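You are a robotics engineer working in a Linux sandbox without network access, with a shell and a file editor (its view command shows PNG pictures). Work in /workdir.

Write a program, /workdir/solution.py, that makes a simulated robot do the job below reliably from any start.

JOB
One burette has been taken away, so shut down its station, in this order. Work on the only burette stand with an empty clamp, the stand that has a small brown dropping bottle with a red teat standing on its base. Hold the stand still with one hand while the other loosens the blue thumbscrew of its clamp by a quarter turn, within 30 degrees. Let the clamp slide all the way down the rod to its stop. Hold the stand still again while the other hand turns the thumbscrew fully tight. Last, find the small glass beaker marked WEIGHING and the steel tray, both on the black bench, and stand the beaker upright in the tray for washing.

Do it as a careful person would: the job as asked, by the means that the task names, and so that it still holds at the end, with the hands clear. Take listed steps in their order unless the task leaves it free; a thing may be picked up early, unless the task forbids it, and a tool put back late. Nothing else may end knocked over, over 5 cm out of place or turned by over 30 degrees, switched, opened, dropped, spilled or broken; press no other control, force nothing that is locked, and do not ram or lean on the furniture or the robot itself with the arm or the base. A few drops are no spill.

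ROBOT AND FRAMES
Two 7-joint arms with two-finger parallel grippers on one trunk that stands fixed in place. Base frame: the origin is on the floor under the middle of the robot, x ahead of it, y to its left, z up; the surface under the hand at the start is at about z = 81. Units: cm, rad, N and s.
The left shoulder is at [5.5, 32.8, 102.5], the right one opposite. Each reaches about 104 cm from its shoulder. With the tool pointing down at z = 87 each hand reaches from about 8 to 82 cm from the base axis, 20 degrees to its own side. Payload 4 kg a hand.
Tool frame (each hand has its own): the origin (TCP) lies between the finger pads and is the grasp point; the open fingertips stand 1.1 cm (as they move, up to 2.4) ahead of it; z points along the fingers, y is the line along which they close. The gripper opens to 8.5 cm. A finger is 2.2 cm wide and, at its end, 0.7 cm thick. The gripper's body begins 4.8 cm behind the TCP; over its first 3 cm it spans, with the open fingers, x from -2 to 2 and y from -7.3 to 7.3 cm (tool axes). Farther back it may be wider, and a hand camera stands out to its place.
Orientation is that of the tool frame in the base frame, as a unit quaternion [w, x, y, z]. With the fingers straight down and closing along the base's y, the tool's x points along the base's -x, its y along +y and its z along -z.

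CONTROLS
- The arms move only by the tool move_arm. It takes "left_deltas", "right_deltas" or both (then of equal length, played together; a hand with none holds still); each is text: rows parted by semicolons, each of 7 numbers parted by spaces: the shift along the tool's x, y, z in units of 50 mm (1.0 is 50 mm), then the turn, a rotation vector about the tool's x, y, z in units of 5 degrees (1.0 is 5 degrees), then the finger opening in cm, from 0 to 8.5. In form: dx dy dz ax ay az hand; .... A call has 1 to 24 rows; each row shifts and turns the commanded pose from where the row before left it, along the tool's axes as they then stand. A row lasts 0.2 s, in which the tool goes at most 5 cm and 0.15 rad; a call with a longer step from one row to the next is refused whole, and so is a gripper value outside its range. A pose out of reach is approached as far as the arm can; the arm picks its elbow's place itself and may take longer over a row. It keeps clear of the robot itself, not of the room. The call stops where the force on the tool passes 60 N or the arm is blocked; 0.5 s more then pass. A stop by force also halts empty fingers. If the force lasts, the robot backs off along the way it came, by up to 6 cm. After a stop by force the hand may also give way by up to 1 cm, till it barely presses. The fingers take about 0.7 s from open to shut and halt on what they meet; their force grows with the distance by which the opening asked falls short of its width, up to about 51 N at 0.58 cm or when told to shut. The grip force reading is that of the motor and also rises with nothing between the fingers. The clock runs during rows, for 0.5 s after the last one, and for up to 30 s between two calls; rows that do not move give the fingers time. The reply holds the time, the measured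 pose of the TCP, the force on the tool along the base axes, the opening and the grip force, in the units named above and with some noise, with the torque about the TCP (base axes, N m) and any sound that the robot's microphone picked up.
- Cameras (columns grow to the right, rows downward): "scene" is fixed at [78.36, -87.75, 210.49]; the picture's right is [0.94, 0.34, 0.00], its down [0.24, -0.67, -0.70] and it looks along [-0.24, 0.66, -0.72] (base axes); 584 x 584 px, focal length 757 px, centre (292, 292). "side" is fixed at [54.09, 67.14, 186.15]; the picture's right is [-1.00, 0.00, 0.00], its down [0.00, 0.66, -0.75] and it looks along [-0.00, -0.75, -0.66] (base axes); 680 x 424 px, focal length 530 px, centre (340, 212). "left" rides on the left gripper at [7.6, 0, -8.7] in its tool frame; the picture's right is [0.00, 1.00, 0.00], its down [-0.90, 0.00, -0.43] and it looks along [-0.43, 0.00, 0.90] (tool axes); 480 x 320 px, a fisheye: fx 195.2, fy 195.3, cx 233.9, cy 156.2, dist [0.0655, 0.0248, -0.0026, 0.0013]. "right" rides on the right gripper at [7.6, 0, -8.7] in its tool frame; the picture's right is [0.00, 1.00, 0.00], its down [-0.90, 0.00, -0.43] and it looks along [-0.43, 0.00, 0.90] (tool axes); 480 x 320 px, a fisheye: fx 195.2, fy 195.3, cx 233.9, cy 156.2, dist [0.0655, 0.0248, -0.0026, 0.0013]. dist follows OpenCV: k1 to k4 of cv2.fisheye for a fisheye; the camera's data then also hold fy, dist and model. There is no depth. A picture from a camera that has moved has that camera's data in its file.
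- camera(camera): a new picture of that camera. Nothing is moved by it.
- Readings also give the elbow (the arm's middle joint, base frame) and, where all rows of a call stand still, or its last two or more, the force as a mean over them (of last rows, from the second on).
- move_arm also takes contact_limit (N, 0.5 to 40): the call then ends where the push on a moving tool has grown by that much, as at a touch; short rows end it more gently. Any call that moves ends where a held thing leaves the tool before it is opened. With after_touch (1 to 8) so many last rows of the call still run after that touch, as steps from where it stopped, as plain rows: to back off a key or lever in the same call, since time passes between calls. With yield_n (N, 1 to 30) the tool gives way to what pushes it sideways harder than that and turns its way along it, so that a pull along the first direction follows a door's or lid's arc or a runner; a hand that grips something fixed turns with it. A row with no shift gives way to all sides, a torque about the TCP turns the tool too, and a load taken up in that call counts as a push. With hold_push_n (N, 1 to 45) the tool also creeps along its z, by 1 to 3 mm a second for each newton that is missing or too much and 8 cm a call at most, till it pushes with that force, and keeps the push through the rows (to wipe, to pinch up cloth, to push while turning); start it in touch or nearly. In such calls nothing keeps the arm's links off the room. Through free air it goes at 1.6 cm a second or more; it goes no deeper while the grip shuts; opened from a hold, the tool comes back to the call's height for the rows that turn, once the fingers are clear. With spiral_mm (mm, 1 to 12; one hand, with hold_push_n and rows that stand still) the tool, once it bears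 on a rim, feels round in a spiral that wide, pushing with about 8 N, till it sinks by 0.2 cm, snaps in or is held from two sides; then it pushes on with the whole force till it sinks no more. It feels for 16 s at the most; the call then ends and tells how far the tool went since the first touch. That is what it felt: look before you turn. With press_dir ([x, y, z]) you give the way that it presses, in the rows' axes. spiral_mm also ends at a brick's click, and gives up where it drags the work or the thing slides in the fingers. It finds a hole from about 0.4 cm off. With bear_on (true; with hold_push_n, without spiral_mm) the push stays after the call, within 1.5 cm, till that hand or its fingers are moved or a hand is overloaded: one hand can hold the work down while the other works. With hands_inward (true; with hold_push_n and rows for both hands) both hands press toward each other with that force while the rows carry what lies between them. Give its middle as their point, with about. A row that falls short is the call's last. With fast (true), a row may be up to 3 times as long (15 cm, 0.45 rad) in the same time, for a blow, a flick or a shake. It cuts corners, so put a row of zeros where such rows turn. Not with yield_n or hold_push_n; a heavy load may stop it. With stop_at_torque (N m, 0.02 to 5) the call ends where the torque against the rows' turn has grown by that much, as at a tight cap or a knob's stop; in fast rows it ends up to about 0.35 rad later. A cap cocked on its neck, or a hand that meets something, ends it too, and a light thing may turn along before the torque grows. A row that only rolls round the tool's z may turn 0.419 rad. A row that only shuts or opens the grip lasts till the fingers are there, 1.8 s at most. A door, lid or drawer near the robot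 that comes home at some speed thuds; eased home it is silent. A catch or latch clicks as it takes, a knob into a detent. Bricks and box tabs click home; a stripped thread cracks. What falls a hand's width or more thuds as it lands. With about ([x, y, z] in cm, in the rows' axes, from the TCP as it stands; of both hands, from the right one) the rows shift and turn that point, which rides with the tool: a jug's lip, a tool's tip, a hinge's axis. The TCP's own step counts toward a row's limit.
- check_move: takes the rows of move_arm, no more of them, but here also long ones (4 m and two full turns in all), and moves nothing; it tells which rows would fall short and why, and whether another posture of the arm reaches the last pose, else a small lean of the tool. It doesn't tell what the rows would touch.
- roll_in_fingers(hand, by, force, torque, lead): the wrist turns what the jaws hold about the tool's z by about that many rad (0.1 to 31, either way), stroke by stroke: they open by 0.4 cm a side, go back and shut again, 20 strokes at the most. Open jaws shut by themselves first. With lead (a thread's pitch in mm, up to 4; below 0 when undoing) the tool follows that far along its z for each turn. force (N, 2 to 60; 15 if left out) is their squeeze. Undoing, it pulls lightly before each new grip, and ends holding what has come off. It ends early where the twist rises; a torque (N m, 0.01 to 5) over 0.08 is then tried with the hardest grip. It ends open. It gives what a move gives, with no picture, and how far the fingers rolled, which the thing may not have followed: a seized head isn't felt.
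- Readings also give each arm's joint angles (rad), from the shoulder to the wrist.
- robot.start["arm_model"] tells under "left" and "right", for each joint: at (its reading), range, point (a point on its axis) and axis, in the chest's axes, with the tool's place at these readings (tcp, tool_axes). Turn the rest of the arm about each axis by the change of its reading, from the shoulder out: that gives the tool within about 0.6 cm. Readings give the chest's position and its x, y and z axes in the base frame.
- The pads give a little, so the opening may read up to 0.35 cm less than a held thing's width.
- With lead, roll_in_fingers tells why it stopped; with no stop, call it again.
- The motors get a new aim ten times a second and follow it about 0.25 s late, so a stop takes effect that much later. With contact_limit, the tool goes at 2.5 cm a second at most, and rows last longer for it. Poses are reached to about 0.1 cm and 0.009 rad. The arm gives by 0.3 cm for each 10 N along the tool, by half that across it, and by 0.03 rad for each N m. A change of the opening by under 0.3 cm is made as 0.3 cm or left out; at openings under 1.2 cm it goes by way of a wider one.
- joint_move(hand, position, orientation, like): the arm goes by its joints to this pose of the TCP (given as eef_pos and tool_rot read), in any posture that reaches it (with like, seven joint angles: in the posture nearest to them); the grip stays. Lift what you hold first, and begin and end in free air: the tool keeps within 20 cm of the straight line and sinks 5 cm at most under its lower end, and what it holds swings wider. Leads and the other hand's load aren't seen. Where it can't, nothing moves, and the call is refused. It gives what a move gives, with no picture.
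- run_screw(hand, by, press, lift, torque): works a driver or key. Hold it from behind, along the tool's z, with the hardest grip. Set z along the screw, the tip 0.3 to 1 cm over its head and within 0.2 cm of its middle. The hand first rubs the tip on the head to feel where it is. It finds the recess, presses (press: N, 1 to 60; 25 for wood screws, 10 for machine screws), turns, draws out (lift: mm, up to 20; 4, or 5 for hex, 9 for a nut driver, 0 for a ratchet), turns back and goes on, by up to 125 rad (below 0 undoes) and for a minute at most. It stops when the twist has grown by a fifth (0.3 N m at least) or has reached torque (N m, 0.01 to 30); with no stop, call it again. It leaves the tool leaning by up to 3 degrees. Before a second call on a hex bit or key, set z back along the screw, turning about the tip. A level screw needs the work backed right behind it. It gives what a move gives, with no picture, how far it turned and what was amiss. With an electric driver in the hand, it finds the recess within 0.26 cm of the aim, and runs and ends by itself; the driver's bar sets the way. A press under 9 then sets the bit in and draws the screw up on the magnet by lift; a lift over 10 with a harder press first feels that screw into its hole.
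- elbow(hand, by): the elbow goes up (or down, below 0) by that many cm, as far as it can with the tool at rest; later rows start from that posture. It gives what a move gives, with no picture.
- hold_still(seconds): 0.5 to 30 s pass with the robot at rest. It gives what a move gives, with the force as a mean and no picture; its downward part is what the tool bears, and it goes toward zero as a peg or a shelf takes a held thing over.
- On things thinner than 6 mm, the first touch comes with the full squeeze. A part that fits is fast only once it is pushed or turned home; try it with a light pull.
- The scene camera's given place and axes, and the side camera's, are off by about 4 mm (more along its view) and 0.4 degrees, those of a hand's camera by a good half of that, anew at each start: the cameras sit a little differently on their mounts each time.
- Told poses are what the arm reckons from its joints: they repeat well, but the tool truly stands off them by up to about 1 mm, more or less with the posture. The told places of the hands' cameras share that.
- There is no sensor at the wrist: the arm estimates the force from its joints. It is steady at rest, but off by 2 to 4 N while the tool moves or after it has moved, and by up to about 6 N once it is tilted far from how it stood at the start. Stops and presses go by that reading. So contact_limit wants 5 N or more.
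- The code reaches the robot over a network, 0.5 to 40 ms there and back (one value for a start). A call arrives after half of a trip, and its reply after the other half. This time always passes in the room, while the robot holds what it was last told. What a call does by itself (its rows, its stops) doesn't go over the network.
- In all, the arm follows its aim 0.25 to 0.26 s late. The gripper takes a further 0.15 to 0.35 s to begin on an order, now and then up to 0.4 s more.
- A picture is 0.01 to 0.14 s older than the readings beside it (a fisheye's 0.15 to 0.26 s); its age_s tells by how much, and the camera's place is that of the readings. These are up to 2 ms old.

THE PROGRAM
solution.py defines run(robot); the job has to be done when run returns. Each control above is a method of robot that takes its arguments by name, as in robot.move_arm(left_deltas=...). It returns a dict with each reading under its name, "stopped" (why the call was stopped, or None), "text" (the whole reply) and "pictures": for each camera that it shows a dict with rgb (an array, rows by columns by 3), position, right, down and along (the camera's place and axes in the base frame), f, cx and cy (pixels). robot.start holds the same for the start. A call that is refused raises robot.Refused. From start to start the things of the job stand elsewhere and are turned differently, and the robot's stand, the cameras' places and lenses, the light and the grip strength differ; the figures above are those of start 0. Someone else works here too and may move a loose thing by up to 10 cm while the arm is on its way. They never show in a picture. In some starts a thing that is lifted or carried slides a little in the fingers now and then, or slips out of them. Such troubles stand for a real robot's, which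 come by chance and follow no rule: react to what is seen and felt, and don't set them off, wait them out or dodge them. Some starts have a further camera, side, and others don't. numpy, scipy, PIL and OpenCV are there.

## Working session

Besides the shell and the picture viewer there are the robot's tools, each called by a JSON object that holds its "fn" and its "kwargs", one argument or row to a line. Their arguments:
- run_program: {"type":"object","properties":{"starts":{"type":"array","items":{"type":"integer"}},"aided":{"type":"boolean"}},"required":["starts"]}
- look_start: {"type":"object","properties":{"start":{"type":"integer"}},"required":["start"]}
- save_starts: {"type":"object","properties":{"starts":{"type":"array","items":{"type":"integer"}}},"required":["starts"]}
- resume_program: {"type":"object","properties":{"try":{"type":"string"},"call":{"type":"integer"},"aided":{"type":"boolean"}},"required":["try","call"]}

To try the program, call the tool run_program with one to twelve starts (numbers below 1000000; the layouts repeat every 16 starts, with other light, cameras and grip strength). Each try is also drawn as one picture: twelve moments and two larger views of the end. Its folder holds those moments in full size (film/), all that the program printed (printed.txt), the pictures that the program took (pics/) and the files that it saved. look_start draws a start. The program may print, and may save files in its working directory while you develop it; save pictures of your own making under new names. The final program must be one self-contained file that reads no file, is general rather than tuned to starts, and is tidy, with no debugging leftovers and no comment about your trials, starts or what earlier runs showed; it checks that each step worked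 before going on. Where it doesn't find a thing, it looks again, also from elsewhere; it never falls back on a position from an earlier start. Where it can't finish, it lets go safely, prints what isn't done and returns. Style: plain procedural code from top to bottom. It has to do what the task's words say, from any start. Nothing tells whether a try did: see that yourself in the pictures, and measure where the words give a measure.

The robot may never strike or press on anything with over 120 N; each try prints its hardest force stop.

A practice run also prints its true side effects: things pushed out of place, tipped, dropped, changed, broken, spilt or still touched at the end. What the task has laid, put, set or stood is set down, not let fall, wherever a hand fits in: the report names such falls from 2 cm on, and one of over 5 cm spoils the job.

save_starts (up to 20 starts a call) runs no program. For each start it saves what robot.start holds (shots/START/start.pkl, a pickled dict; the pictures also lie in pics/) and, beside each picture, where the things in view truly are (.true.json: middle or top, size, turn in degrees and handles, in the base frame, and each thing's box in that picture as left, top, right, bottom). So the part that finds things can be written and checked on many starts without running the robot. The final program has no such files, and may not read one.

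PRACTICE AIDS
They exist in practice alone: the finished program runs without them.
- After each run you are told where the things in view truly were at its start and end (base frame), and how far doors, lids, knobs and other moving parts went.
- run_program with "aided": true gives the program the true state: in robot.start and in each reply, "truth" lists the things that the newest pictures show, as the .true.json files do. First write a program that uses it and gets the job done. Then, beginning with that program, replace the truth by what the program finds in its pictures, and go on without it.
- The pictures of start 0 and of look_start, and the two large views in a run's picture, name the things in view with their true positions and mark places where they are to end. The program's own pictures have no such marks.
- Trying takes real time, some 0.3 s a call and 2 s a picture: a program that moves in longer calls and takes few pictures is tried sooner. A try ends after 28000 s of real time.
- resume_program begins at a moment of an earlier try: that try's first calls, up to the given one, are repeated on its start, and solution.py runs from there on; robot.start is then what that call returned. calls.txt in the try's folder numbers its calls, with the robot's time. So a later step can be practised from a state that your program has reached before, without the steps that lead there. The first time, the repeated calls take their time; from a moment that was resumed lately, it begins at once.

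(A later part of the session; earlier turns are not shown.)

```bash
cd /workdir; cat > summ.py <<'E'
import json,pickle,sys
for i in range(16):
    t={}
    for c in ['scene','side','left','right']:
        try: d=json.load(open(f'shots/{i}/pics/000_{c}.true.json'))
        except: continue
        for x in d['things']:
            t[x['name']+('T' if 'top' in x else '')]=x
    s=pickle.load(open(f'shots/{i}/start.pkl','rb'))
    print(i,list(s['pictures']),s['left_eef_pos'],s['right_eef_pos'],s['chest position'], s['pictures']['scene']['position'])
    for n,x in t.items():
        if any(k in n for k in ['stand','beaker','tray','funnel']) and 'fourth stand burette' not in n:
            print('    ',n,{k:v for k,v in x.items() if k not in('name','box')})
E
python3 summ.py
```

```text
0 ['scene', 'right', 'left', 'side'] [37.33, 33.54, 112.94] [37.39, -33.49, 112.93] [0.01, -0.0, 102.48] [ 78.36 -87.75 210.49]
     burette stand {'centre': [73.2, 5.6, 111.9], 'size': [29.5, 16.5, 61.8], 'yaw': -90.0, 'tilt': 0, 'foot_top_z': [81.0, 142.8]}
     third stand thumbscrew {'centre': [68.0, 7.6, 134.4], 'handles': [[68.0, 7.6, 134.4]], 'moves': 'turns', 'axis': [-1.0, 0.0, 0.0], 'pivot': [72.0, 7.6, 134.4], 'now': 0.0, 'shut_open': [0.0, 180.0]}
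     third stand burette clamp {'centre': [71.5, 6.8, 134.4], 'handles': [[72.0, 7.6, 135.6]], 'moves': 'slides', 'axis': [0.0, -0.03, -1.0], 'now': -0.0, 'shut_open': [0.0, 43.0]}
     weighing beaker {'centre': [53.6, 3.7, 84.0], 'size': [5.0, 5.0, 5.9], 'yaw': -66.0, 'tilt': 0, 'foot_top_z': [81.0, 86.9]}
     steel trayT {'top': [42.0, -20.0, 81.3], 'size': [17.0, 11.0], 'yaw': -90.0}
     small glass funnel {'centre': [45.0, -45.0, 86.1], 'size': [6.0, 5.7, 10.1], 'yaw': -90.0, 'tilt': 0, 'foot_top_z': [81.0, 91.1]}
     steel tray {'centre': [42.0, -20.0, 83.1], 'size': [22.0, 16.0, 4.2], 'yaw': -90.0, 'tilt': 0, 'foot_top_z': [81.0, 85.2]}
     fourth stand thumbscrew {'centre': [68.0, -26.6, 134.1], 'handles': [[68.0, -26.6, 134.1]], 'moves': 'turns', 'axis': [-1.0, 0.0, 0.0], 'pivot': [72.0, -26.6, 134.1], 'now': -0.0, 'shut_open': [0.0, 180.0]}
     second stand thumbscrew {'centre': [68.0, 41.3, 136.7], 'handles': [[68.0, 41.3, 136.7]], 'moves': 'turns', 'axis': [-1.0, 0.0, 0.0], 'pivot': [72.0, 41.3, 136.7], 'now': 0.0, 'shut_open': [0.0, 180.0]}
1 ['scene', 'right', 'left', 'side'] [37.39, 33.49, 112.96] [37.36, -33.53, 112.97] [0.02, -0.01, 102.48] [ 63.53 -21.62 211.07]
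     burette stand {'centre': [73.2, 15.6, 111.9], 'size': [29.5, 16.5, 61.8], 'yaw': -90.0, 'tilt': 0, 'foot_top_z': [81.0, 142.8]}
     third stand thumbscrew {'centre': [68.0, 17.6, 134.4], 'handles': [[68.0, 17.6, 134.4]], 'moves': 'turns', 'axis': [-1.0, 0.0, 0.0], 'pivot': [72.0, 17.6, 134.4], 'now': 0.0, 'shut_open': [0.0, 180.0]}
     third stand burette clamp {'centre': [71.5, 16.8, 134.4], 'handles': [[72.0, 17.6, 135.6]], 'moves': 'slides', 'axis': [0.0, -0.03, -1.0], 'now': -0.0, 'shut_open': [0.0, 43.0]}
     weighing beaker {'centre': [51.7, 14.8, 84.0], 'size': [5.0, 5.0, 5.9], 'yaw': -177.0, 'tilt': 0, 'foot_top_z': [81.0, 86.9]}
     steel trayT {'top': [42.0, -10.0, 81.3], 'size': [17.0, 11.0], 'yaw': -90.0}
     small glass funnel {'centre': [45.0, -35.0, 86.1], 'size': [6.0, 5.7, 10.1], 'yaw': -90.0, 'tilt': 0, 'foot_top_z': [81.0, 91.1]}
     steel tray {'centre': [42.0, -10.0, 83.1], 'size': [22.0, 16.0, 4.2], 'yaw': -90.0, 'tilt': 0, 'foot_top_z': [81.0, 85.2]}
     third stand free clamp lever {'centre': [69.0, 23.1, 134.4], 'handles': [[68.1, 21.5, 134.4]], 'moves': 'turns', 'axis': [0.0, 0.0, 1.0], 'pivot': [71.4, 22.6, 134.4], 'now': -12.0, 'shut_open': [0.0, 35.0]}
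     fourth stand thumbscrew {'centre': [68.0, -16.6, 134.1], 'handles': [[68.0, -16.6, 134.1]], 'moves': 'turns', 'axis': [-1.0, 0.0, 0.0], 'pivot': [72.0, -16.6, 134.1], 'now': -0.0, 'shut_open': [0.0, 180.0]}
     second stand thumbscrew {'centre': [68.0, 51.3, 136.7], 'handles': [[68.0, 51.3, 136.7]], 'moves': 'turns', 'axis': [-1.0, 0.0, 0.0], 'pivot': [72.0, 51.3, 136.7], 'now': 0.0, 'shut_open': [0.0, 180.0]}
2 ['scene', 'right', 'left', 'side'] [37.35, 33.55, 112.94] [37.34, -33.55, 112.92] [0.01, 0.01, 102.49] [ 31.65 -18.22 211.17]
     burette stand {'centre': [73.2, 5.6, 111.9], 'size': [29.5, 16.5, 61.8], 'yaw': -90.0, 'tilt': 0, 'foot_top_z': [81.0, 142.8]}
     third stand thumbscrew {'centre': [68.0, 7.6, 134.4], 'handles': [[68.0, 7.6, 134.4]], 'moves': 'turns', 'axis': [-1.0, 0.0, 0.0], 'pivot': [72.0, 7.6, 134.4], 'now': 0.0, 'shut_open': [0.0, 180.0]}
     third stand burette clamp {'centre': [71.5, 6.8, 134.4], 'handles': [[72.0, 7.6, 135.6]], 'moves': 'slides', 'axis': [0.0, -0.03, -1.0], 'now': -0.0, 'shut_open': [0.0, 43.0]}
     weighing beaker {'centre': [32.2, 14.6, 84.0], 'size': [5.0, 5.0, 5.9], 'yaw': -149.0, 'tilt': 0, 'foot_top_z': [81.0, 86.9]}
     steel trayT {'top': [42.0, -20.0, 81.3], 'size': [17.0, 11.0], 'yaw': -90.0}
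     small glass funnel {'centre': [45.0, -45.0, 86.1], 'size': [6.0, 5.7, 10.1], 'yaw': -90.0, 'tilt': 0, 'foot_top_z': [81.0, 91.1]}
     steel tray {'centre': [42.0, -20.0, 83.1], 'size': [22.0, 16.0, 4.2], 'yaw': -90.0, 'tilt': 0, 'foot_top_z': [81.0, 85.2]}
     fourth stand thumbscrew {'centre': [68.0, -26.6, 134.1], 'handles': [[68.0, -26.6, 134.1]], 'moves': 'turns', 'axis': [-1.0, 0.0, 0.0], 'pivot': [72.0, -26.6, 134.1], 'now': -0.0, 'shut_open': [0.0, 180.0]}
     second stand thumbscrew {'centre': [68.0, 41.3, 136.7], 'handles': [[68.0, 41.3, 136.7]], 'moves': 'turns', 'axis': [-1.0, 0.0, 0.0], 'pivot': [72.0, 41.3, 136.7], 'now': 0.0, 'shut_open': [0.0, 180.0]}
3 ['scene', 'right', 'left', 'side'] [37.33, 33.51, 112.91] [37.38, -33.51, 112.95] [-0.01, 0.01, 102.48] [ 56.82  -8.99 214.22]
     burette stand {'centre': [78.2, 15.6, 111.9], 'size': [29.5, 16.5, 61.8], 'yaw': -90.0, 'tilt': 0, 'foot_top_z': [81.0, 142.8]}
     third stand thumbscrew {'centre': [73.0, 17.6, 134.4], 'handles': [[73.0, 17.6, 134.4]], 'moves': 'turns', 'axis': [-1.0, 0.0, 0.0], 'pivot': [77.0, 17.6, 134.4], 'now': 0.0, 'shut_open': [0.0, 180.0]}
     third stand burette clamp {'centre': [76.5, 16.8, 134.4], 'handles': [[77.0, 17.6, 135.6]], 'moves': 'slides', 'axis': [0.0, -0.03, -1.0], 'now': -0.0, 'shut_open': [0.0, 43.0]}
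     weighing beaker {'centre': [46.6, 22.0, 84.0], 'size': [5.0, 5.0, 5.9], 'yaw': 76.0, 'tilt': 0, 'foot_top_z': [81.0, 86.9]}
     steel trayT {'top': [47.0, -10.0, 81.3], 'size': [17.0, 11.0], 'yaw': -90.0}
     small glass funnel {'centre': [50.0, -35.0, 86.1], 'size': [6.0, 5.7, 10.1], 'yaw': -90.0, 'tilt': 0, 'foot_top_z': [81.0, 91.1]}
     steel tray {'centre': [47.0, -10.0, 83.1], 'size': [22.0, 16.0, 4.2], 'yaw': -90.0, 'tilt': 0, 'foot_top_z': [81.0, 85.2]}
     third stand free clamp lever {'centre': [74.0, 23.1, 134.4], 'handles': [[73.1, 21.5, 134.4]], 'moves': 'turns', 'axis': [0.0, 0.0, 1.0], 'pivot': [76.4, 22.6, 134.4], 'now': -12.0, 'shut_open': [0.0, 35.0]}
     fourth stand thumbscrew {'centre': [73.0, -16.6, 134.1], 'handles': [[73.0, -16.6, 134.1]], 'moves': 'turns', 'axis': [-1.0, 0.0, 0.0], 'pivot': [77.0, -16.6, 134.1], 'now': -0.0, 'shut_open': [0.0, 180.0]}
4 ['scene', 'right', 'left', 'side'] [37.34, 33.57, 112.97] [37.3, -33.51, 112.93] [-0.01, -0.01, 102.49] [ 75.38 -26.35 207.08]
     burette stand {'centre': [73.2, 15.6, 111.9], 'size': [29.5, 16.5, 61.8], 'yaw': -90.0, 'tilt': 0, 'foot_top_z': [81.0, 142.8]}
     third stand thumbscrew {'centre': [68.0, 17.6, 134.4], 'handles': [[68.0, 17.6, 134.4]], 'moves': 'turns', 'axis': [-1.0, 0.0, 0.0], 'pivot': [72.0, 17.6, 134.4], 'now': 0.0, 'shut_open': [0.0, 180.0]}
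     third stand burette clamp {'centre': [71.5, 16.8, 134.4], 'handles': [[72.0, 17.6, 135.6]], 'moves': 'slides', 'axis': [0.0, -0.03, -1.0], 'now': -0.0, 'shut_open': [0.0, 43.0]}
     weighing beaker {'centre': [35.4, 18.0, 84.0], 'size': [5.0, 5.0, 5.9], 'yaw': 78.0, 'tilt': 0, 'foot_top_z': [81.0, 86.9]}
     steel trayT {'top': [42.0, -10.0, 81.3], 'size': [17.0, 11.0], 'yaw': -90.0}
     small glass funnel {'centre': [45.0, -35.0, 86.1], 'size': [6.0, 5.7, 10.1], 'yaw': -90.0, 'tilt': 0, 'foot_top_z': [81.0, 91.1]}
     steel tray {'centre': [42.0, -10.0, 83.1], 'size': [22.0, 16.0, 4.2], 'yaw': -90.0, 'tilt': 0, 'foot_top_z': [81.0, 85.2]}
     third stand free clamp lever {'centre': [69.0, 23.1, 134.4], 'handles': [[68.1, 21.5, 134.4]], 'moves': 'turns', 'axis': [0.0, 0.0, 1.0], 'pivot': [71.4, 22.6, 134.4], 'now': -12.0, 'shut_open': [0.0, 35.0]}
     fourth stand thumbscrew {'centre': [68.0, -16.6, 134.1], 'handles': [[68.0, -16.6, 134.1]], 'moves': 'turns', 'axis': [-1.0, 0.0, 0.0], 'pivot': [72.0, -16.6, 134.1], 'now': -0.0, 'shut_open': [0.0, 180.0]}
     second stand thumbscrew {'centre': [68.0, 51.3, 136.7], 'handles': [[68.0, 51.3, 136.7]], 'moves': 'turns', 'axis': [-1.0, 0.0, 0.0], 'pivot': [72.0, 51.3, 136.7], 'now': 0.0, 'shut_open': [0.0, 180.0]}
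5 ['scene', 'right', 'left', 'side'] [37.36, 33.53, 113.0] [37.4, -33.48, 112.95] [0.01, -0.01, 102.46] [ 51.63 -18.9  212.77]
     burette stand {'centre': [78.2, 15.6, 111.9], 'size': [29.5, 16.5, 61.8], 'yaw': -90.0, 'tilt': 0, 'foot_top_z': [81.0, 142.8]}
     third stand thumbscrew {'centre': [73.0, 17.6, 134.4], 'handles': [[73.0, 17.6, 134.4]], 'moves': 'turns', 'axis': [-1.0, 0.0, 0.0], 'pivot': [77.0, 17.6, 134.4], 'now': 0.0, 'shut_open': [0.0, 180.0]}
     third stand burette clamp {'centre': [76.5, 16.8, 134.4], 'handles': [[77.0, 17.6, 135.6]], 'moves': 'slides', 'axis': [0.0, -0.03, -1.0], 'now': -0.0, 'shut_open': [0.0, 43.0]}
     weighing beaker {'centre': [59.4, 1.5, 84.0], 'size': [5.0, 5.0, 5.9], 'yaw': -109.0, 'tilt': 0, 'foot_top_z': [81.0, 86.9]}
     steel trayT {'top': [47.0, -10.0, 81.3], 'size': [17.0, 11.0], 'yaw': -90.0}
     small glass funnel {'centre': [50.0, -35.0, 86.1], 'size': [6.0, 5.7, 10.1], 'yaw': -90.0, 'tilt': 0, 'foot_top_z': [81.0, 91.1]}
     steel tray {'centre': [47.0, -10.0, 83.1], 'size': [22.0, 16.0, 4.2], 'yaw': -90.0, 'tilt': 0, 'foot_top_z': [81.0, 85.2]}
     third stand free clamp lever {'centre': [74.0, 23.1, 134.4], 'handles': [[73.1, 21.5, 134.4]], 'moves': 'turns', 'axis': [0.0, 0.0, 1.0], 'pivot': [76.4, 22.6, 134.4], 'now': -12.0, 'shut_open': [0.0, 35.0]}
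     fourth stand thumbscrew {'centre': [73.0, -16.6, 134.1], 'handles': [[73.0, -16.6, 134.1]], 'moves': 'turns', 'axis': [-1.0, 0.0, 0.0], 'pivot': [77.0, -16.6, 134.1], 'now': -0.0, 'shut_open': [0.0, 180.0]}
6 ['scene', 'right', 'left', 'side'] [37.36, 33.61, 112.93] [37.38, -33.52, 112.93] [-0.01, 0.01, 102.48] [ 59.99 -15.8  213.14]
     burette stand {'centre': [78.2, 5.6, 111.9], 'size': [29.5, 16.5, 61.8], 'yaw': -90.0, 'tilt': 0, 'foot_top_z': [81.0, 142.8]}
     third stand thumbscrew {'centre': [73.0, 7.6, 134.4], 'handles': [[73.0, 7.6, 134.4]], 'moves': 'turns', 'axis': [-1.0, 0.0, 0.0], 'pivot': [77.0, 7.6, 134.4], 'now': 0.0, 'shut_open': [0.0, 180.0]}
     third stand burette clamp {'centre': [76.5, 6.8, 134.4], 'handles': [[77.0, 7.6, 135.6]], 'moves': 'slides', 'axis': [0.0, -0.03, -1.0], 'now': -0.0, 'shut_open': [0.0, 43.0]}
     weighing beaker {'centre': [52.3, 12.3, 84.0], 'size': [5.0, 5.0, 5.9], 'yaw': -145.0, 'tilt': 0, 'foot_top_z': [81.0, 86.9]}
     steel trayT {'top': [47.0, -20.0, 81.3], 'size': [17.0, 11.0], 'yaw': -90.0}
     small glass funnel {'centre': [50.0, -45.0, 86.1], 'size': [6.0, 5.7, 10.1], 'yaw': -90.0, 'tilt': 0, 'foot_top_z': [81.0, 91.1]}
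     steel tray {'centre': [47.0, -20.0, 83.1], 'size': [22.0, 16.0, 4.2], 'yaw': -90.0, 'tilt': 0, 'foot_top_z': [81.0, 85.2]}
     fourth stand thumbscrew {'centre': [73.0, -26.6, 134.1], 'handles': [[73.0, -26.6, 134.1]], 'moves': 'turns', 'axis': [-1.0, 0.0, 0.0], 'pivot': [77.0, -26.6, 134.1], 'now': -0.0, 'shut_open': [0.0, 180.0]}
     second stand thumbscrew {'centre': [73.0, 41.3, 136.7], 'handles': [[73.0, 41.3, 136.7]], 'moves': 'turns', 'axis': [-1.0, 0.0, 0.0], 'pivot': [77.0, 41.3, 136.7], 'now': 0.0, 'shut_open': [0.0, 180.0]}
7 ['scene', 'right', 'left', 'side'] [37.36, 33.58, 112.97] [37.38, -33.53, 112.92] [-0.0, -0.0, 102.48] [ 56.11 -23.49 211.67]
     burette stand {'centre': [78.2, 15.6, 111.9], 'size': [29.5, 16.5, 61.8], 'yaw': -90.0, 'tilt': 0, 'foot_top_z': [81.0, 142.8]}
     third stand thumbscrew {'centre': [73.0, 17.6, 134.4], 'handles': [[73.0, 17.6, 134.4]], 'moves': 'turns', 'axis': [-1.0, 0.0, 0.0], 'pivot': [77.0, 17.6, 134.4], 'now': 0.0, 'shut_open': [0.0, 180.0]}
     third stand burette clamp {'centre': [76.5, 16.8, 134.4], 'handles': [[77.0, 17.6, 135.6]], 'moves': 'slides', 'axis': [0.0, -0.03, -1.0], 'now': -0.0, 'shut_open': [0.0, 43.0]}
     weighing beaker {'centre': [59.4, 24.3, 84.0], 'size': [5.0, 5.0, 5.9], 'yaw': -157.0, 'tilt': 0, 'foot_top_z': [81.0, 86.9]}
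     steel trayT {'top': [47.0, -10.0, 81.3], 'size': [17.0, 11.0], 'yaw': -90.0}
     small glass funnel {'centre': [50.0, -35.0, 86.1], 'size': [6.0, 5.7, 10.1], 'yaw': -90.0, 'tilt': 0, 'foot_top_z': [81.0, 91.1]}
     steel tray {'centre': [47.0, -10.0, 83.1], 'size': [22.0, 16.0, 4.2], 'yaw': -90.0, 'tilt': 0, 'foot_top_z': [81.0, 85.2]}
     third stand free clamp lever {'centre': [74.0, 23.1, 134.4], 'handles': [[73.1, 21.5, 134.4]], 'moves': 'turns', 'axis': [0.0, 0.0, 1.0], 'pivot': [76.4, 22.6, 134.4], 'now': -12.0, 'shut_open': [0.0, 35.0]}
     fourth stand thumbscrew {'centre': [73.0, -16.6, 134.1], 'handles': [[73.0, -16.6, 134.1]], 'moves': 'turns', 'axis': [-1.0, 0.0, 0.0], 'pivot': [77.0, -16.6, 134.1], 'now': -0.0, 'shut_open': [0.0, 180.0]}
8 ['scene', 'right', 'left', 'side'] [37.35, 33.53, 112.94] [37.37, -33.54, 112.93] [-0.02, -0.01, 102.48] [ 53.18 -21.04 211.11]
     burette stand {'centre': [73.2, 10.6, 111.9], 'size': [29.5, 16.5, 61.8], 'yaw': -90.0, 'tilt': 0, 'foot_top_z': [81.0, 142.8]}
     third stand thumbscrew {'centre': [68.0, 12.6, 134.4], 'handles': [[68.0, 12.6, 134.4]], 'moves': 'turns', 'axis': [-1.0, 0.0, 0.0], 'pivot': [72.0, 12.6, 134.4], 'now': 0.0, 'shut_open': [0.0, 180.0]}
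     third stand burette clamp {'centre': [71.5, 11.8, 134.4], 'handles': [[72.0, 12.6, 135.6]], 'moves': 'slides', 'axis': [0.0, -0.03, -1.0], 'now': -0.0, 'shut_open': [0.0, 43.0]}
     weighing beaker {'centre': [41.7, 28.1, 84.0], 'size': [5.0, 5.0, 5.9], 'yaw': -138.0, 'tilt': 0, 'foot_top_z': [81.0, 86.9]}
     steel trayT {'top': [42.0, -15.0, 81.3], 'size': [17.0, 11.0], 'yaw': -90.0}
     small glass funnel {'centre': [45.0, -40.0, 86.1], 'size': [6.0, 5.7, 10.1], 'yaw': -90.0, 'tilt': 0, 'foot_top_z': [81.0, 91.1]}
     steel tray {'centre': [42.0, -15.0, 83.1], 'size': [22.0, 16.0, 4.2], 'yaw': -90.0, 'tilt': 0, 'foot_top_z': [81.0, 85.2]}
     fourth stand thumbscrew {'centre': [68.0, -21.6, 134.1], 'handles': [[68.0, -21.6, 134.1]], 'moves': 'turns', 'axis': [-1.0, 0.0, 0.0], 'pivot': [72.0, -21.6, 134.1], 'now': -0.0, 'shut_open': [0.0, 180.0]}
     second stand thumbscrew {'centre': [68.0, 46.3, 136.7], 'handles': [[68.0, 46.3, 136.7]], 'moves': 'turns', 'axis': [-1.0, 0.0, 0.0], 'pivot': [72.0, 46.3, 136.7], 'now': 0.0, 'shut_open': [0.0, 180.0]}
     third stand free clamp lever {'centre': [69.0, 18.1, 134.4], 'handles': [[68.1, 16.5, 134.4]], 'moves': 'turns', 'axis': [0.0, 0.0, 1.0], 'pivot': [71.4, 17.6, 134.4], 'now': -12.0, 'shut_open': [0.0, 35.0]}
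     second stand burette clamp {'centre': [71.5, 46.4, 136.7], 'handles': [[72.0, 46.3, 137.9]], 'moves': 'slides', 'axis': [0.0, -0.01, -1.0], 'now': 0.0, 'shut_open': [0.0, 45.0]}
9 ['scene', 'right', 'left', 'side'] [37.32, 33.48, 112.88] [37.36, -33.5, 112.93] [0.0, -0.02, 102.47] [ 55.22  35.88 207.33]
     burette stand {'centre': [73.2, 5.6, 111.9], 'size': [29.5, 16.5, 61.8], 'yaw': -90.0, 'tilt': 0, 'foot_top_z': [81.0, 142.8]}
     third stand thumbscrew {'centre': [68.0, 7.6, 134.4], 'handles': [[68.0, 7.6, 134.4]], 'moves': 'turns', 'axis': [-1.0, 0.0, 0.0], 'pivot': [72.0, 7.6, 134.4], 'now': 0.0, 'shut_open': [0.0, 180.0]}
     third stand burette clamp {'centre': [71.5, 6.8, 134.4], 'handles': [[72.0, 7.6, 135.6]], 'moves': 'slides', 'axis': [0.0, -0.03, -1.0], 'now': -0.0, 'shut_open': [0.0, 43.0]}
     weighing beaker {'centre': [54.7, 20.2, 84.0], 'size': [5.0, 5.0, 5.9], 'yaw': 72.0, 'tilt': 0, 'foot_top_z': [81.0, 86.9]}
     steel trayT {'top': [42.0, -20.0, 81.3], 'size': [17.0, 11.0], 'yaw': -90.0}
     small glass funnel {'centre': [45.0, -45.0, 86.1], 'size': [6.0, 5.7, 10.1], 'yaw': -90.0, 'tilt': 0, 'foot_top_z': [81.0, 91.1]}
     steel tray {'centre': [42.0, -20.0, 83.1], 'size': [22.0, 16.0, 4.2], 'yaw': -90.0, 'tilt': 0, 'foot_top_z': [81.0, 85.2]}
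     fourth stand thumbscrew {'centre': [68.0, -26.6, 134.1], 'handles': [[68.0, -26.6, 134.1]], 'moves': 'turns', 'axis': [-1.0, 0.0, 0.0], 'pivot': [72.0, -26.6, 134.1], 'now': -0.0, 'shut_open': [0.0, 180.0]}
     second stand thumbscrew {'centre': [68.0, 41.3, 136.7], 'handles': [[68.0, 41.3, 136.7]], 'moves': 'turns', 'axis': [-1.0, 0.0, 0.0], 'pivot': [72.0, 41.3, 136.7], 'now': 0.0, 'shut_open': [0.0, 180.0]}
10 ['scene', 'right', 'left', 'side'] [37.35, 33.58, 112.95] [37.37, -33.51, 112.94] [0.01, 0.0, 102.48] [ 33.19 -29.52 208.42]
     burette stand {'centre': [73.2, 5.6, 111.9], 'size': [29.5, 16.5, 61.8], 'yaw': -90.0, 'tilt': 0, 'foot_top_z': [81.0, 142.8]}
     third stand thumbscrew {'centre': [68.0, 7.6, 134.4], 'handles': [[68.0, 7.6, 134.4]], 'moves': 'turns', 'axis': [-1.0, 0.0, 0.0], 'pivot': [72.0, 7.6, 134.4], 'now': 0.0, 'shut_open': [0.0, 180.0]}
     third stand burette clamp {'centre': [71.5, 6.8, 134.4], 'handles': [[72.0, 7.6, 135.6]], 'moves': 'slides', 'axis': [0.0, -0.03, -1.0], 'now': -0.0, 'shut_open': [0.0, 43.0]}
     weighing beaker {'centre': [47.2, 18.7, 84.0], 'size': [5.0, 5.0, 5.9], 'yaw': -77.0, 'tilt': 0, 'foot_top_z': [81.0, 86.9]}
     steel trayT {'top': [42.0, -20.0, 81.3], 'size': [17.0, 11.0], 'yaw': -90.0}
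     small glass funnel {'centre': [45.0, -45.0, 86.1], 'size': [6.0, 5.7, 10.1], 'yaw': -90.0, 'tilt': 0, 'foot_top_z': [81.0, 91.1]}
     steel tray {'centre': [42.0, -20.0, 83.1], 'size': [22.0, 16.0, 4.2], 'yaw': -90.0, 'tilt': 0, 'foot_top_z': [81.0, 85.2]}
     fourth stand thumbscrew {'centre': [68.0, -26.6, 134.1], 'handles': [[68.0, -26.6, 134.1]], 'moves': 'turns', 'axis': [-1.0, 0.0, 0.0], 'pivot': [72.0, -26.6, 134.1], 'now': -0.0, 'shut_open': [0.0, 180.0]}
     second stand thumbscrew {'centre': [68.0, 41.3, 136.7], 'handles': [[68.0, 41.3, 136.7]], 'moves': 'turns', 'axis': [-1.0, 0.0, 0.0], 'pivot': [72.0, 41.3, 136.7], 'now': 0.0, 'shut_open': [0.0, 180.0]}
     second stand burette clamp {'centre': [71.5, 41.4, 136.7], 'handles': [[72.0, 41.3, 137.9]], 'moves': 'slides', 'axis': [0.0, -0.01, -1.0], 'now': 0.0, 'shut_open': [0.0, 45.0]}
11 ['scene', 'right', 'left', 'side'] [37.33, 33.52, 112.91] [37.38, -33.53, 112.92] [-0.0, 0.01, 102.48] [ 50.43 -15.28 212.56]
     burette stand {'centre': [73.2, 10.6, 111.9], 'size': [29.5, 16.5, 61.8], 'yaw': -90.0, 'tilt': 0, 'foot_top_z': [81.0, 142.8]}
     third stand thumbscrew {'centre': [68.0, 12.6, 134.4], 'handles': [[68.0, 12.6, 134.4]], 'moves': 'turns', 'axis': [-1.0, 0.0, 0.0], 'pivot': [72.0, 12.6, 134.4], 'now': 0.0, 'shut_open': [0.0, 180.0]}
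     third stand burette clamp {'centre': [71.5, 11.8, 134.4], 'handles': [[72.0, 12.6, 135.6]], 'moves': 'slides', 'axis': [0.0, -0.03, -1.0], 'now': -0.0, 'shut_open': [0.0, 43.0]}
     weighing beaker {'centre': [37.1, 26.4, 84.0], 'size': [5.0, 5.0, 5.9], 'yaw': 60.0, 'tilt': 0, 'foot_top_z': [81.0, 86.9]}
     steel trayT {'top': [42.0, -15.0, 81.3], 'size': [17.0, 11.0], 'yaw': -90.0}
     small glass funnel {'centre': [45.0, -40.0, 86.1], 'size': [6.0, 5.7, 10.1], 'yaw': -90.0, 'tilt': 0, 'foot_top_z': [81.0, 91.1]}
     steel tray {'centre': [42.0, -15.0, 83.1], 'size': [22.0, 16.0, 4.2], 'yaw': -90.0, 'tilt': 0, 'foot_top_z': [81.0, 85.2]}
     fourth stand thumbscrew {'centre': [68.0, -21.6, 134.1], 'handles': [[68.0, -21.6, 134.1]], 'moves': 'turns', 'axis': [-1.0, 0.0, 0.0], 'pivot': [72.0, -21.6, 134.1], 'now': -0.0, 'shut_open': [0.0, 180.0]}
     second stand thumbscrew {'centre': [68.0, 46.3, 136.7], 'handles': [[68.0, 46.3, 136.7]], 'moves': 'turns', 'axis': [-1.0, 0.0, 0.0], 'pivot': [72.0, 46.3, 136.7], 'now': 0.0, 'shut_open': [0.0, 180.0]}
     third stand free clamp lever {'centre': [69.0, 18.1, 134.4], 'handles': [[68.1, 16.5, 134.4]], 'moves': 'turns', 'axis': [0.0, 0.0, 1.0], 'pivot': [71.4, 17.6, 134.4], 'now': -12.0, 'shut_open': [0.0, 35.0]}
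     second stand burette clamp {'centre': [71.5, 46.4, 136.7], 'handles': [[72.0, 46.3, 137.9]], 'moves': 'slides', 'axis': [0.0, -0.01, -1.0], 'now': 0.0, 'shut_open': [0.0, 45.0]}
12 ['scene', 'right', 'left', 'side'] [37.34, 33.57, 112.94] [37.39, -33.51, 112.92] [0.0, 0.0, 102.47] [ 33.34 -27.58 209.84]
     burette stand {'centre': [68.2, 5.6, 111.9], 'size': [29.5, 16.5, 61.8], 'yaw': -90.0, 'tilt': 0, 'foot_top_z': [81.0, 142.8]}
     third stand thumbscrew {'centre': [63.0, 7.6, 134.4], 'handles': [[63.0, 7.6, 134.4]], 'moves': 'turns', 'axis': [-1.0, 0.0, 0.0], 'pivot': [67.0, 7.6, 134.4], 'now': 0.0, 'shut_open': [0.0, 180.0]}
     third stand burette clamp {'centre': [66.5, 6.8, 134.4], 'handles': [[67.0, 7.6, 135.6]], 'moves': 'slides', 'axis': [0.0, -0.03, -1.0], 'now': -0.0, 'shut_open': [0.0, 43.0]}
     weighing beaker {'centre': [54.5, 0.6, 84.0], 'size': [5.0, 5.0, 5.9], 'yaw': 154.0, 'tilt': 0, 'foot_top_z': [81.0, 86.9]}
     steel trayT {'top': [37.0, -20.0, 81.3], 'size': [17.0, 11.0], 'yaw': -90.0}
     small glass funnel {'centre': [40.0, -45.0, 86.1], 'size': [6.0, 5.7, 10.1], 'yaw': -90.0, 'tilt': 0, 'foot_top_z': [81.0, 91.1]}
     steel tray {'centre': [37.0, -20.0, 83.1], 'size': [22.0, 16.0, 4.2], 'yaw': -90.0, 'tilt': 0, 'foot_top_z': [81.0, 85.2]}
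     fourth stand thumbscrew {'centre': [63.0, -26.6, 134.1], 'handles': [[63.0, -26.6, 134.1]], 'moves': 'turns', 'axis': [-1.0, 0.0, 0.0], 'pivot': [67.0, -26.6, 134.1], 'now': -0.0, 'shut_open': [0.0, 180.0]}
     second stand thumbscrew {'centre': [63.0, 41.3, 136.7], 'handles': [[63.0, 41.3, 136.7]], 'moves': 'turns', 'axis': [-1.0, 0.0, 0.0], 'pivot': [67.0, 41.3, 136.7], 'now': 0.0, 'shut_open': [0.0, 180.0]}
     second stand burette clamp {'centre': [66.5, 41.4, 136.7], 'handles': [[67.0, 41.3, 137.9]], 'moves': 'slides', 'axis': [0.0, -0.01, -1.0], 'now': 0.0, 'shut_open': [0.0, 45.0]}
13 ['scene', 'right', 'left', 'side'] [37.37, 33.56, 112.96] [37.33, -33.58, 112.89] [0.0, 0.02, 102.47] [ 71.24 -19.95 206.86]
     burette stand {'centre': [68.2, 10.6, 111.9], 'size': [29.5, 16.5, 61.8], 'yaw': -90.0, 'tilt': 0, 'foot_top_z': [81.0, 142.8]}
     third stand thumbscrew {'centre': [63.0, 12.6, 134.4], 'handles': [[63.0, 12.6, 134.4]], 'moves': 'turns', 'axis': [-1.0, 0.0, 0.0], 'pivot': [67.0, 12.6, 134.4], 'now': 0.0, 'shut_open': [0.0, 180.0]}
     third stand burette clamp {'centre': [66.5, 11.8, 134.4], 'handles': [[67.0, 12.6, 135.6]], 'moves': 'slides', 'axis': [0.0, -0.03, -1.0], 'now': -0.0, 'shut_open': [0.0, 43.0]}
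     weighing beaker {'centre': [54.3, 20.5, 84.0], 'size': [5.0, 5.0, 5.9], 'yaw': 16.0, 'tilt': 0, 'foot_top_z': [81.0, 86.9]}
     steel trayT {'top': [37.0, -15.0, 81.3], 'size': [17.0, 11.0], 'yaw': -90.0}
     small glass funnel {'centre': [40.0, -40.0, 86.1], 'size': [6.0, 5.7, 10.1], 'yaw': -90.0, 'tilt': 0, 'foot_top_z': [81.0, 91.1]}
     fourth stand thumbscrew {'centre': [63.0, -21.6, 134.1], 'handles': [[63.0, -21.6, 134.1]], 'moves': 'turns', 'axis': [-1.0, 0.0, 0.0], 'pivot': [67.0, -21.6, 134.1], 'now': -0.0, 'shut_open': [0.0, 180.0]}
     steel tray {'centre': [37.0, -15.0, 83.1], 'size': [22.0, 16.0, 4.2], 'yaw': -90.0, 'tilt': 0, 'foot_top_z': [81.0, 85.2]}
     second stand thumbscrew {'centre': [63.0, 46.3, 136.7], 'handles': [[63.0, 46.3, 136.7]], 'moves': 'turns', 'axis': [-1.0, 0.0, 0.0], 'pivot': [67.0, 46.3, 136.7], 'now': 0.0, 'shut_open': [0.0, 180.0]}
     third stand free clamp lever {'centre': [64.0, 18.1, 134.4], 'handles': [[63.1, 16.5, 134.4]], 'moves': 'turns', 'axis': [0.0, 0.0, 1.0], 'pivot': [66.4, 17.6, 134.4], 'now': -12.0, 'shut_open': [0.0, 35.0]}
14 ['scene', 'right', 'left', 'side'] [37.36, 33.54, 112.94] [37.36, -33.51, 112.93] [-0.0, 0.0, 102.47] [ 53.92 -14.25 213.5 ]
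     burette stand {'centre': [73.2, 15.6, 111.9], 'size': [29.5, 16.5, 61.8], 'yaw': -90.0, 'tilt': 0, 'foot_top_z': [81.0, 142.8]}
     third stand thumbscrew {'centre': [68.0, 17.6, 134.4], 'handles': [[68.0, 17.6, 134.4]], 'moves': 'turns', 'axis': [-1.0, 0.0, 0.0], 'pivot': [72.0, 17.6, 134.4], 'now': 0.0, 'shut_open': [0.0, 180.0]}
     third stand burette clamp {'centre': [71.5, 16.8, 134.4], 'handles': [[72.0, 17.6, 135.6]], 'moves': 'slides', 'axis': [0.0, -0.03, -1.0], 'now': -0.0, 'shut_open': [0.0, 43.0]}
     weighing beaker {'centre': [40.5, 7.5, 84.0], 'size': [5.0, 5.0, 5.9], 'yaw': -36.0, 'tilt': 0, 'foot_top_z': [81.0, 86.9]}
     steel trayT {'top': [42.0, -10.0, 81.3], 'size': [17.0, 11.0], 'yaw': -90.0}
     small glass funnel {'centre': [45.0, -35.0, 86.1], 'size': [6.0, 5.7, 10.1], 'yaw': -90.0, 'tilt': 0, 'foot_top_z': [81.0, 91.1]}
     steel tray {'centre': [42.0, -10.0, 83.1], 'size': [22.0, 16.0, 4.2], 'yaw': -90.0, 'tilt': 0, 'foot_top_z': [81.0, 85.2]}
     third stand free clamp lever {'centre': [69.0, 23.1, 134.4], 'handles': [[68.1, 21.5, 134.4]], 'moves': 'turns', 'axis': [0.0, 0.0, 1.0], 'pivot': [71.4, 22.6, 134.4], 'now': -12.0, 'shut_open': [0.0, 35.0]}
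     fourth stand thumbscrew {'centre': [68.0, -16.6, 134.1], 'handles': [[68.0, -16.6, 134.1]], 'moves': 'turns', 'axis': [-1.0, 0.0, 0.0], 'pivot': [72.0, -16.6, 134.1], 'now': -0.0, 'shut_open': [0.0, 180.0]}
     second stand thumbscrew {'centre': [68.0, 51.3, 136.7], 'handles': [[68.0, 51.3, 136.7]], 'moves': 'turns', 'axis': [-1.0, 0.0, 0.0], 'pivot': [72.0, 51.3, 136.7], 'now': 0.0, 'shut_open': [0.0, 180.0]}
     beaker {'centre': [80.3, -35.8, 116.7], 'size': [4.1, 4.1, 5.7], 'yaw': -122.0, 'tilt': 0, 'foot_top_z': [113.8, 119.5]}
15 ['scene', 'right', 'left', 'side'] [37.38, 33.59, 112.95] [37.41, -33.56, 112.99] [0.0, -0.0, 102.49] [ 68.07 -25.81 207.83]
     burette stand {'centre': [68.2, 5.6, 111.9], 'size': [29.5, 16.5, 61.8], 'yaw': -90.0, 'tilt': 0, 'foot_top_z': [81.0, 142.8]}
     third stand thumbscrew {'centre': [63.0, 7.6, 134.4], 'handles': [[63.0, 7.6, 134.4]], 'moves': 'turns', 'axis': [-1.0, 0.0, 0.0], 'pivot': [67.0, 7.6, 134.4], 'now': 0.0, 'shut_open': [0.0, 180.0]}
     third stand burette clamp {'centre': [66.5, 6.8, 134.4], 'handles': [[67.0, 7.6, 135.6]], 'moves': 'slides', 'axis': [0.0, -0.03, -1.0], 'now': -0.0, 'shut_open': [0.0, 43.0]}
     weighing beaker {'centre': [39.8, 11.8, 84.0], 'size': [5.0, 5.0, 5.9], 'yaw': -157.0, 'tilt': 0, 'foot_top_z': [81.0, 86.9]}
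     steel trayT {'top': [37.0, -20.0, 81.3], 'size': [17.0, 11.0], 'yaw': -90.0}
     small glass funnel {'centre': [40.0, -45.0, 86.1], 'size': [6.0, 5.7, 10.1], 'yaw': -90.0, 'tilt': 0, 'foot_top_z': [81.0, 91.1]}
     steel tray {'centre': [37.0, -20.0, 83.1], 'size': [22.0, 16.0, 4.2], 'yaw': -90.0, 'tilt': 0, 'foot_top_z': [81.0, 85.2]}
     fourth stand thumbscrew {'centre': [63.0, -26.6, 134.1], 'handles': [[63.0, -26.6, 134.1]], 'moves': 'turns', 'axis': [-1.0, 0.0, 0.0], 'pivot': [67.0, -26.6, 134.1], 'now': -0.0, 'shut_open': [0.0, 180.0]}
     second stand thumbscrew {'centre': [63.0, 41.3, 136.7], 'handles': [[63.0, 41.3, 136.7]], 'moves': 'turns', 'axis': [-1.0, 0.0, 0.0], 'pivot': [67.0, 41.3, 136.7], 'now': 0.0, 'shut_open': [0.0, 180.0]}
     second stand burette clamp {'centre': [66.5, 41.4, 136.7], 'handles': [[67.0, 41.3, 137.9]], 'moves': 'slides', 'axis': [0.0, -0.01, -1.0], 'now': 0.0, 'shut_open': [0.0, 45.0]}
```

```bash
cd /workdir; mkdir -p v; python3 -c "
import pickle,cv2,numpy as np
s=pickle.load(open('shots/0/start.pkl','rb'))
for c,p in s['pictures'].items():
    cv2.imwrite(f'v/s0_{c}.png',cv2.resize(p['rgb'][:,:,::-1],None,fx=2,fy=2,interpolation=cv2.INTER_CUBIC))
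"
```

```text
(no output)
```

View /workdir/v/s0_scene.png

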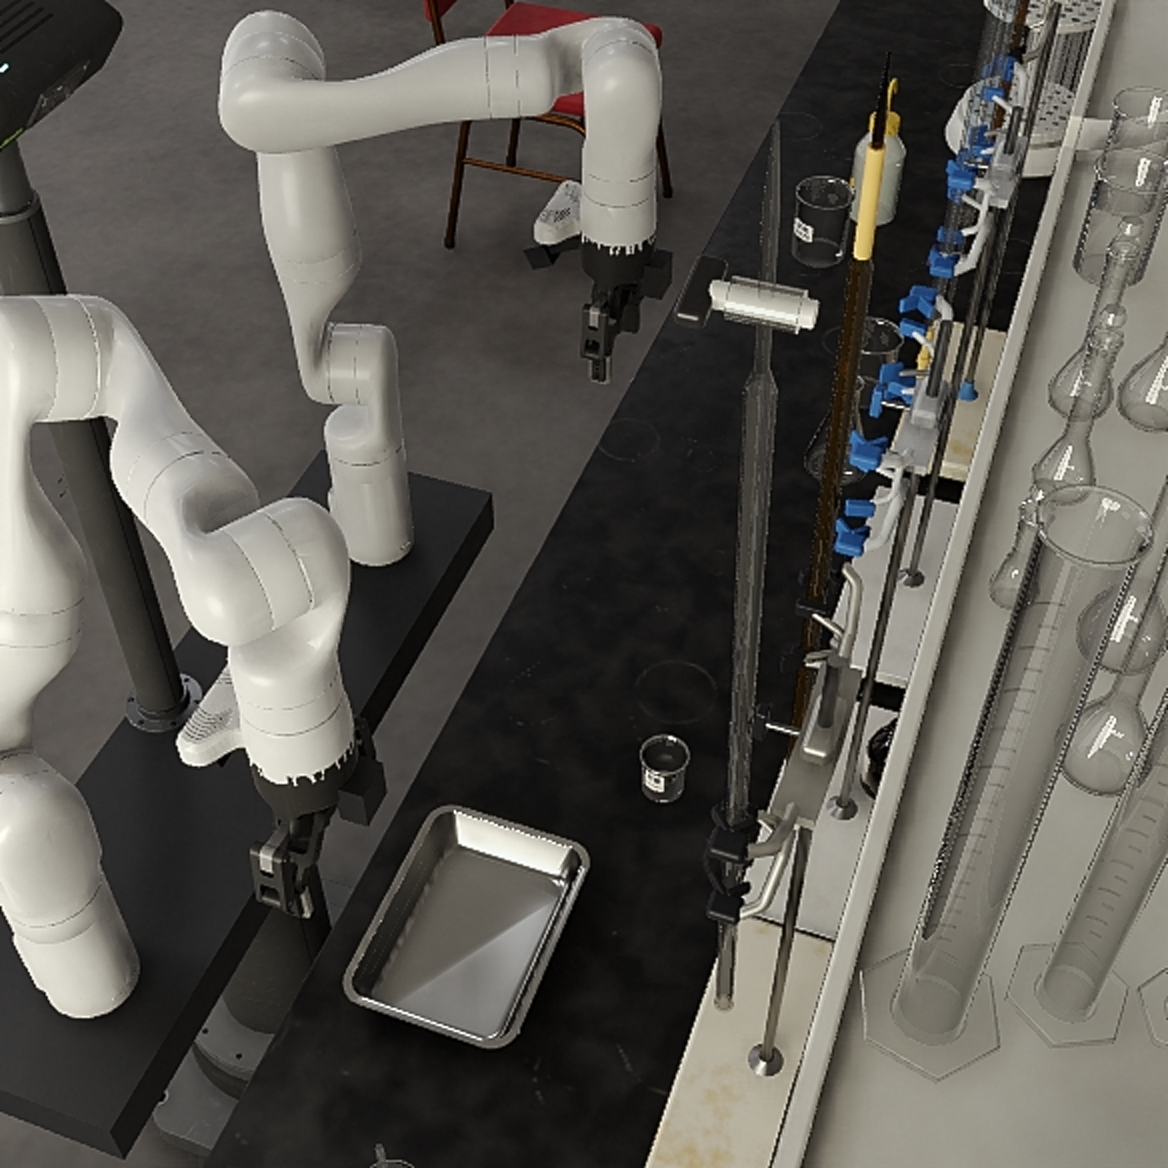

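View /workdir/v/s0_side.png

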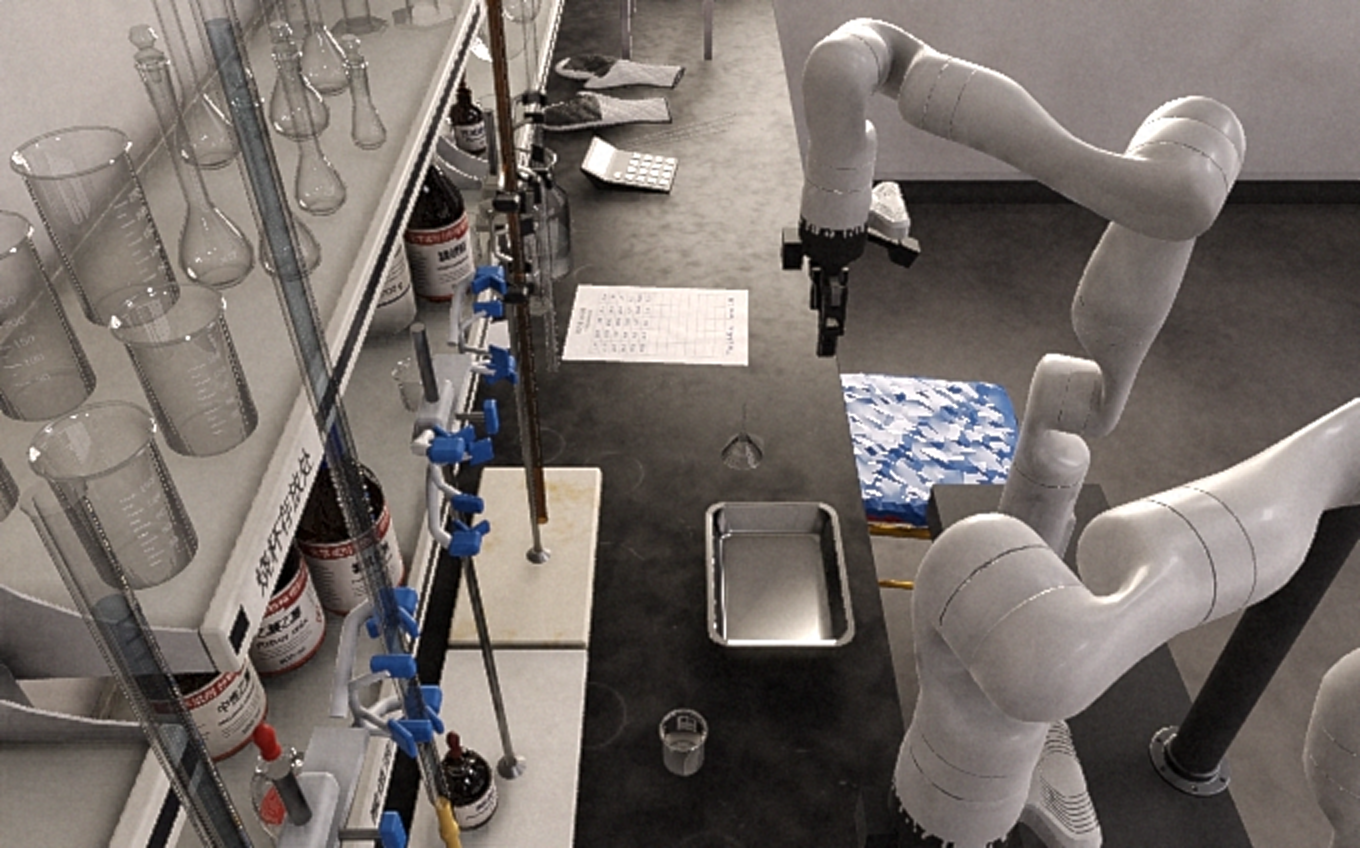

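```bash
cd /workdir; python3 -c "
import pickle,cv2,numpy as np
ims=[]
for i in [1,2,3,9,12,13]:
    s=pickle.load(open(f'shots/{i}/start.pkl','rb'))
    ims.append(s['pictures']['scene']['rgb'][:,:,::-1])
cv2.imwrite('v/m.png',np.vstack([np.hstack(ims[:3]),np.hstack(ims[3:])]))
for i in range(16):
    s=pickle.load(open(f'shots/{i}/start.pkl','rb'))
    p=s['pictures']['side'];q=s['pictures']['scene'];l=s['pictures']['left']
    print(i,p['position'],p['along'],p['f'],q['along'],q['f'],q['rgb'].shape,l['f'],l['cx'],l['cy'])
"
```

```text
0 [ 54.09  67.14 186.15] [-1.000e-04 -7.544e-01 -6.565e-01] 530.0 [-0.2383  0.6565 -0.7157] 757.3 (584, 584, 3) 195.2 233.9 156.2
1 [ 42.28  79.76 169.69] [ 0.1161 -0.8547 -0.5059] 410.8 [-0.1246  0.3114 -0.9421] 601.4 (584, 584, 3) 195.2 233.9 156.2
2 [-33.67 108.75 219.76] [ 0.4663 -0.6565 -0.593 ] 582.5 [ 0.2929  0.2006 -0.9349] 645.6 (584, 584, 3) 195.2 233.9 156.2
3 [ 52.61 -63.99 189.41] [ 0.1447  0.7153 -0.6837] 373.3 [ 0.0693  0.1752 -0.9821] 620.0 (584, 584, 3) 195.2 233.9 156.2
4 [-17.64 111.35 228.48] [ 0.4132 -0.6317 -0.656 ] 582.5 [-0.2592  0.3727 -0.891 ] 603.7 (584, 584, 3) 195.2 233.9 156.2
5 [ 38.37  59.59 191.6 ] [ 0.2287 -0.6478 -0.7267] 582.5 [ 0.1259  0.2851 -0.9502] 581.1 (584, 584, 3) 195.2 233.9 156.2
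6 [ 63.51  59.06 193.12] [-0.0287 -0.6137 -0.789 ] 480.2 [-0.0026  0.0949 -0.9955] 620.7 (584, 584, 3) 195.2 233.9 156.2
7 [ 48.17 -85.92 216.59] [ 0.0652  0.6938 -0.7172] 525.3 [ 0.049   0.3577 -0.9326] 651.0 (584, 584, 3) 195.2 233.9 156.2
8 [ -0.61  96.12 188.47] [ 0.4326 -0.7083 -0.5579] 477.8 [ 0.0242  0.2854 -0.9581] 621.1 (584, 584, 3) 195.2 233.9 156.2
9 [  22.48 -109.15  183.69] [ 0.2287  0.8379 -0.4956] 485.2 [ 0.0192 -0.3399 -0.9402] 625.1 (584, 584, 3) 195.2 233.9 156.2
10 [ 52.33  94.85 207.91] [ 0.0044 -0.7234 -0.6904] 582.5 [ 0.3016  0.3182 -0.8988] 569.5 (584, 584, 3) 195.2 233.9 156.2
11 [ -1.86  91.26 194.45] [ 0.4185 -0.678  -0.6044] 481.9 [ 0.0905  0.1931 -0.977 ] 581.5 (584, 584, 3) 195.2 233.9 156.2
12 [ 43.58  61.74 191.45] [ 0.0484 -0.7038 -0.7088] 582.5 [ 0.2132  0.27   -0.9389] 515.1 (584, 584, 3) 195.2 233.9 156.2
13 [ 11.58 121.27 231.32] [ 0.247  -0.6994 -0.6707] 582.5 [-0.2784  0.2769 -0.9197] 610.7 (584, 584, 3) 195.2 233.9 156.2
14 [ -0.44 100.67 183.89] [ 0.393  -0.7845 -0.4797] 579.3 [ 0.01    0.2624 -0.9649] 629.8 (584, 584, 3) 195.2 233.9 156.2
15 [ 54.    53.78 197.07] [-0.03   -0.5792 -0.8146] 582.5 [-0.2486  0.3001 -0.9209] 613.6 (584, 584, 3) 195.2 233.9 156.2
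```

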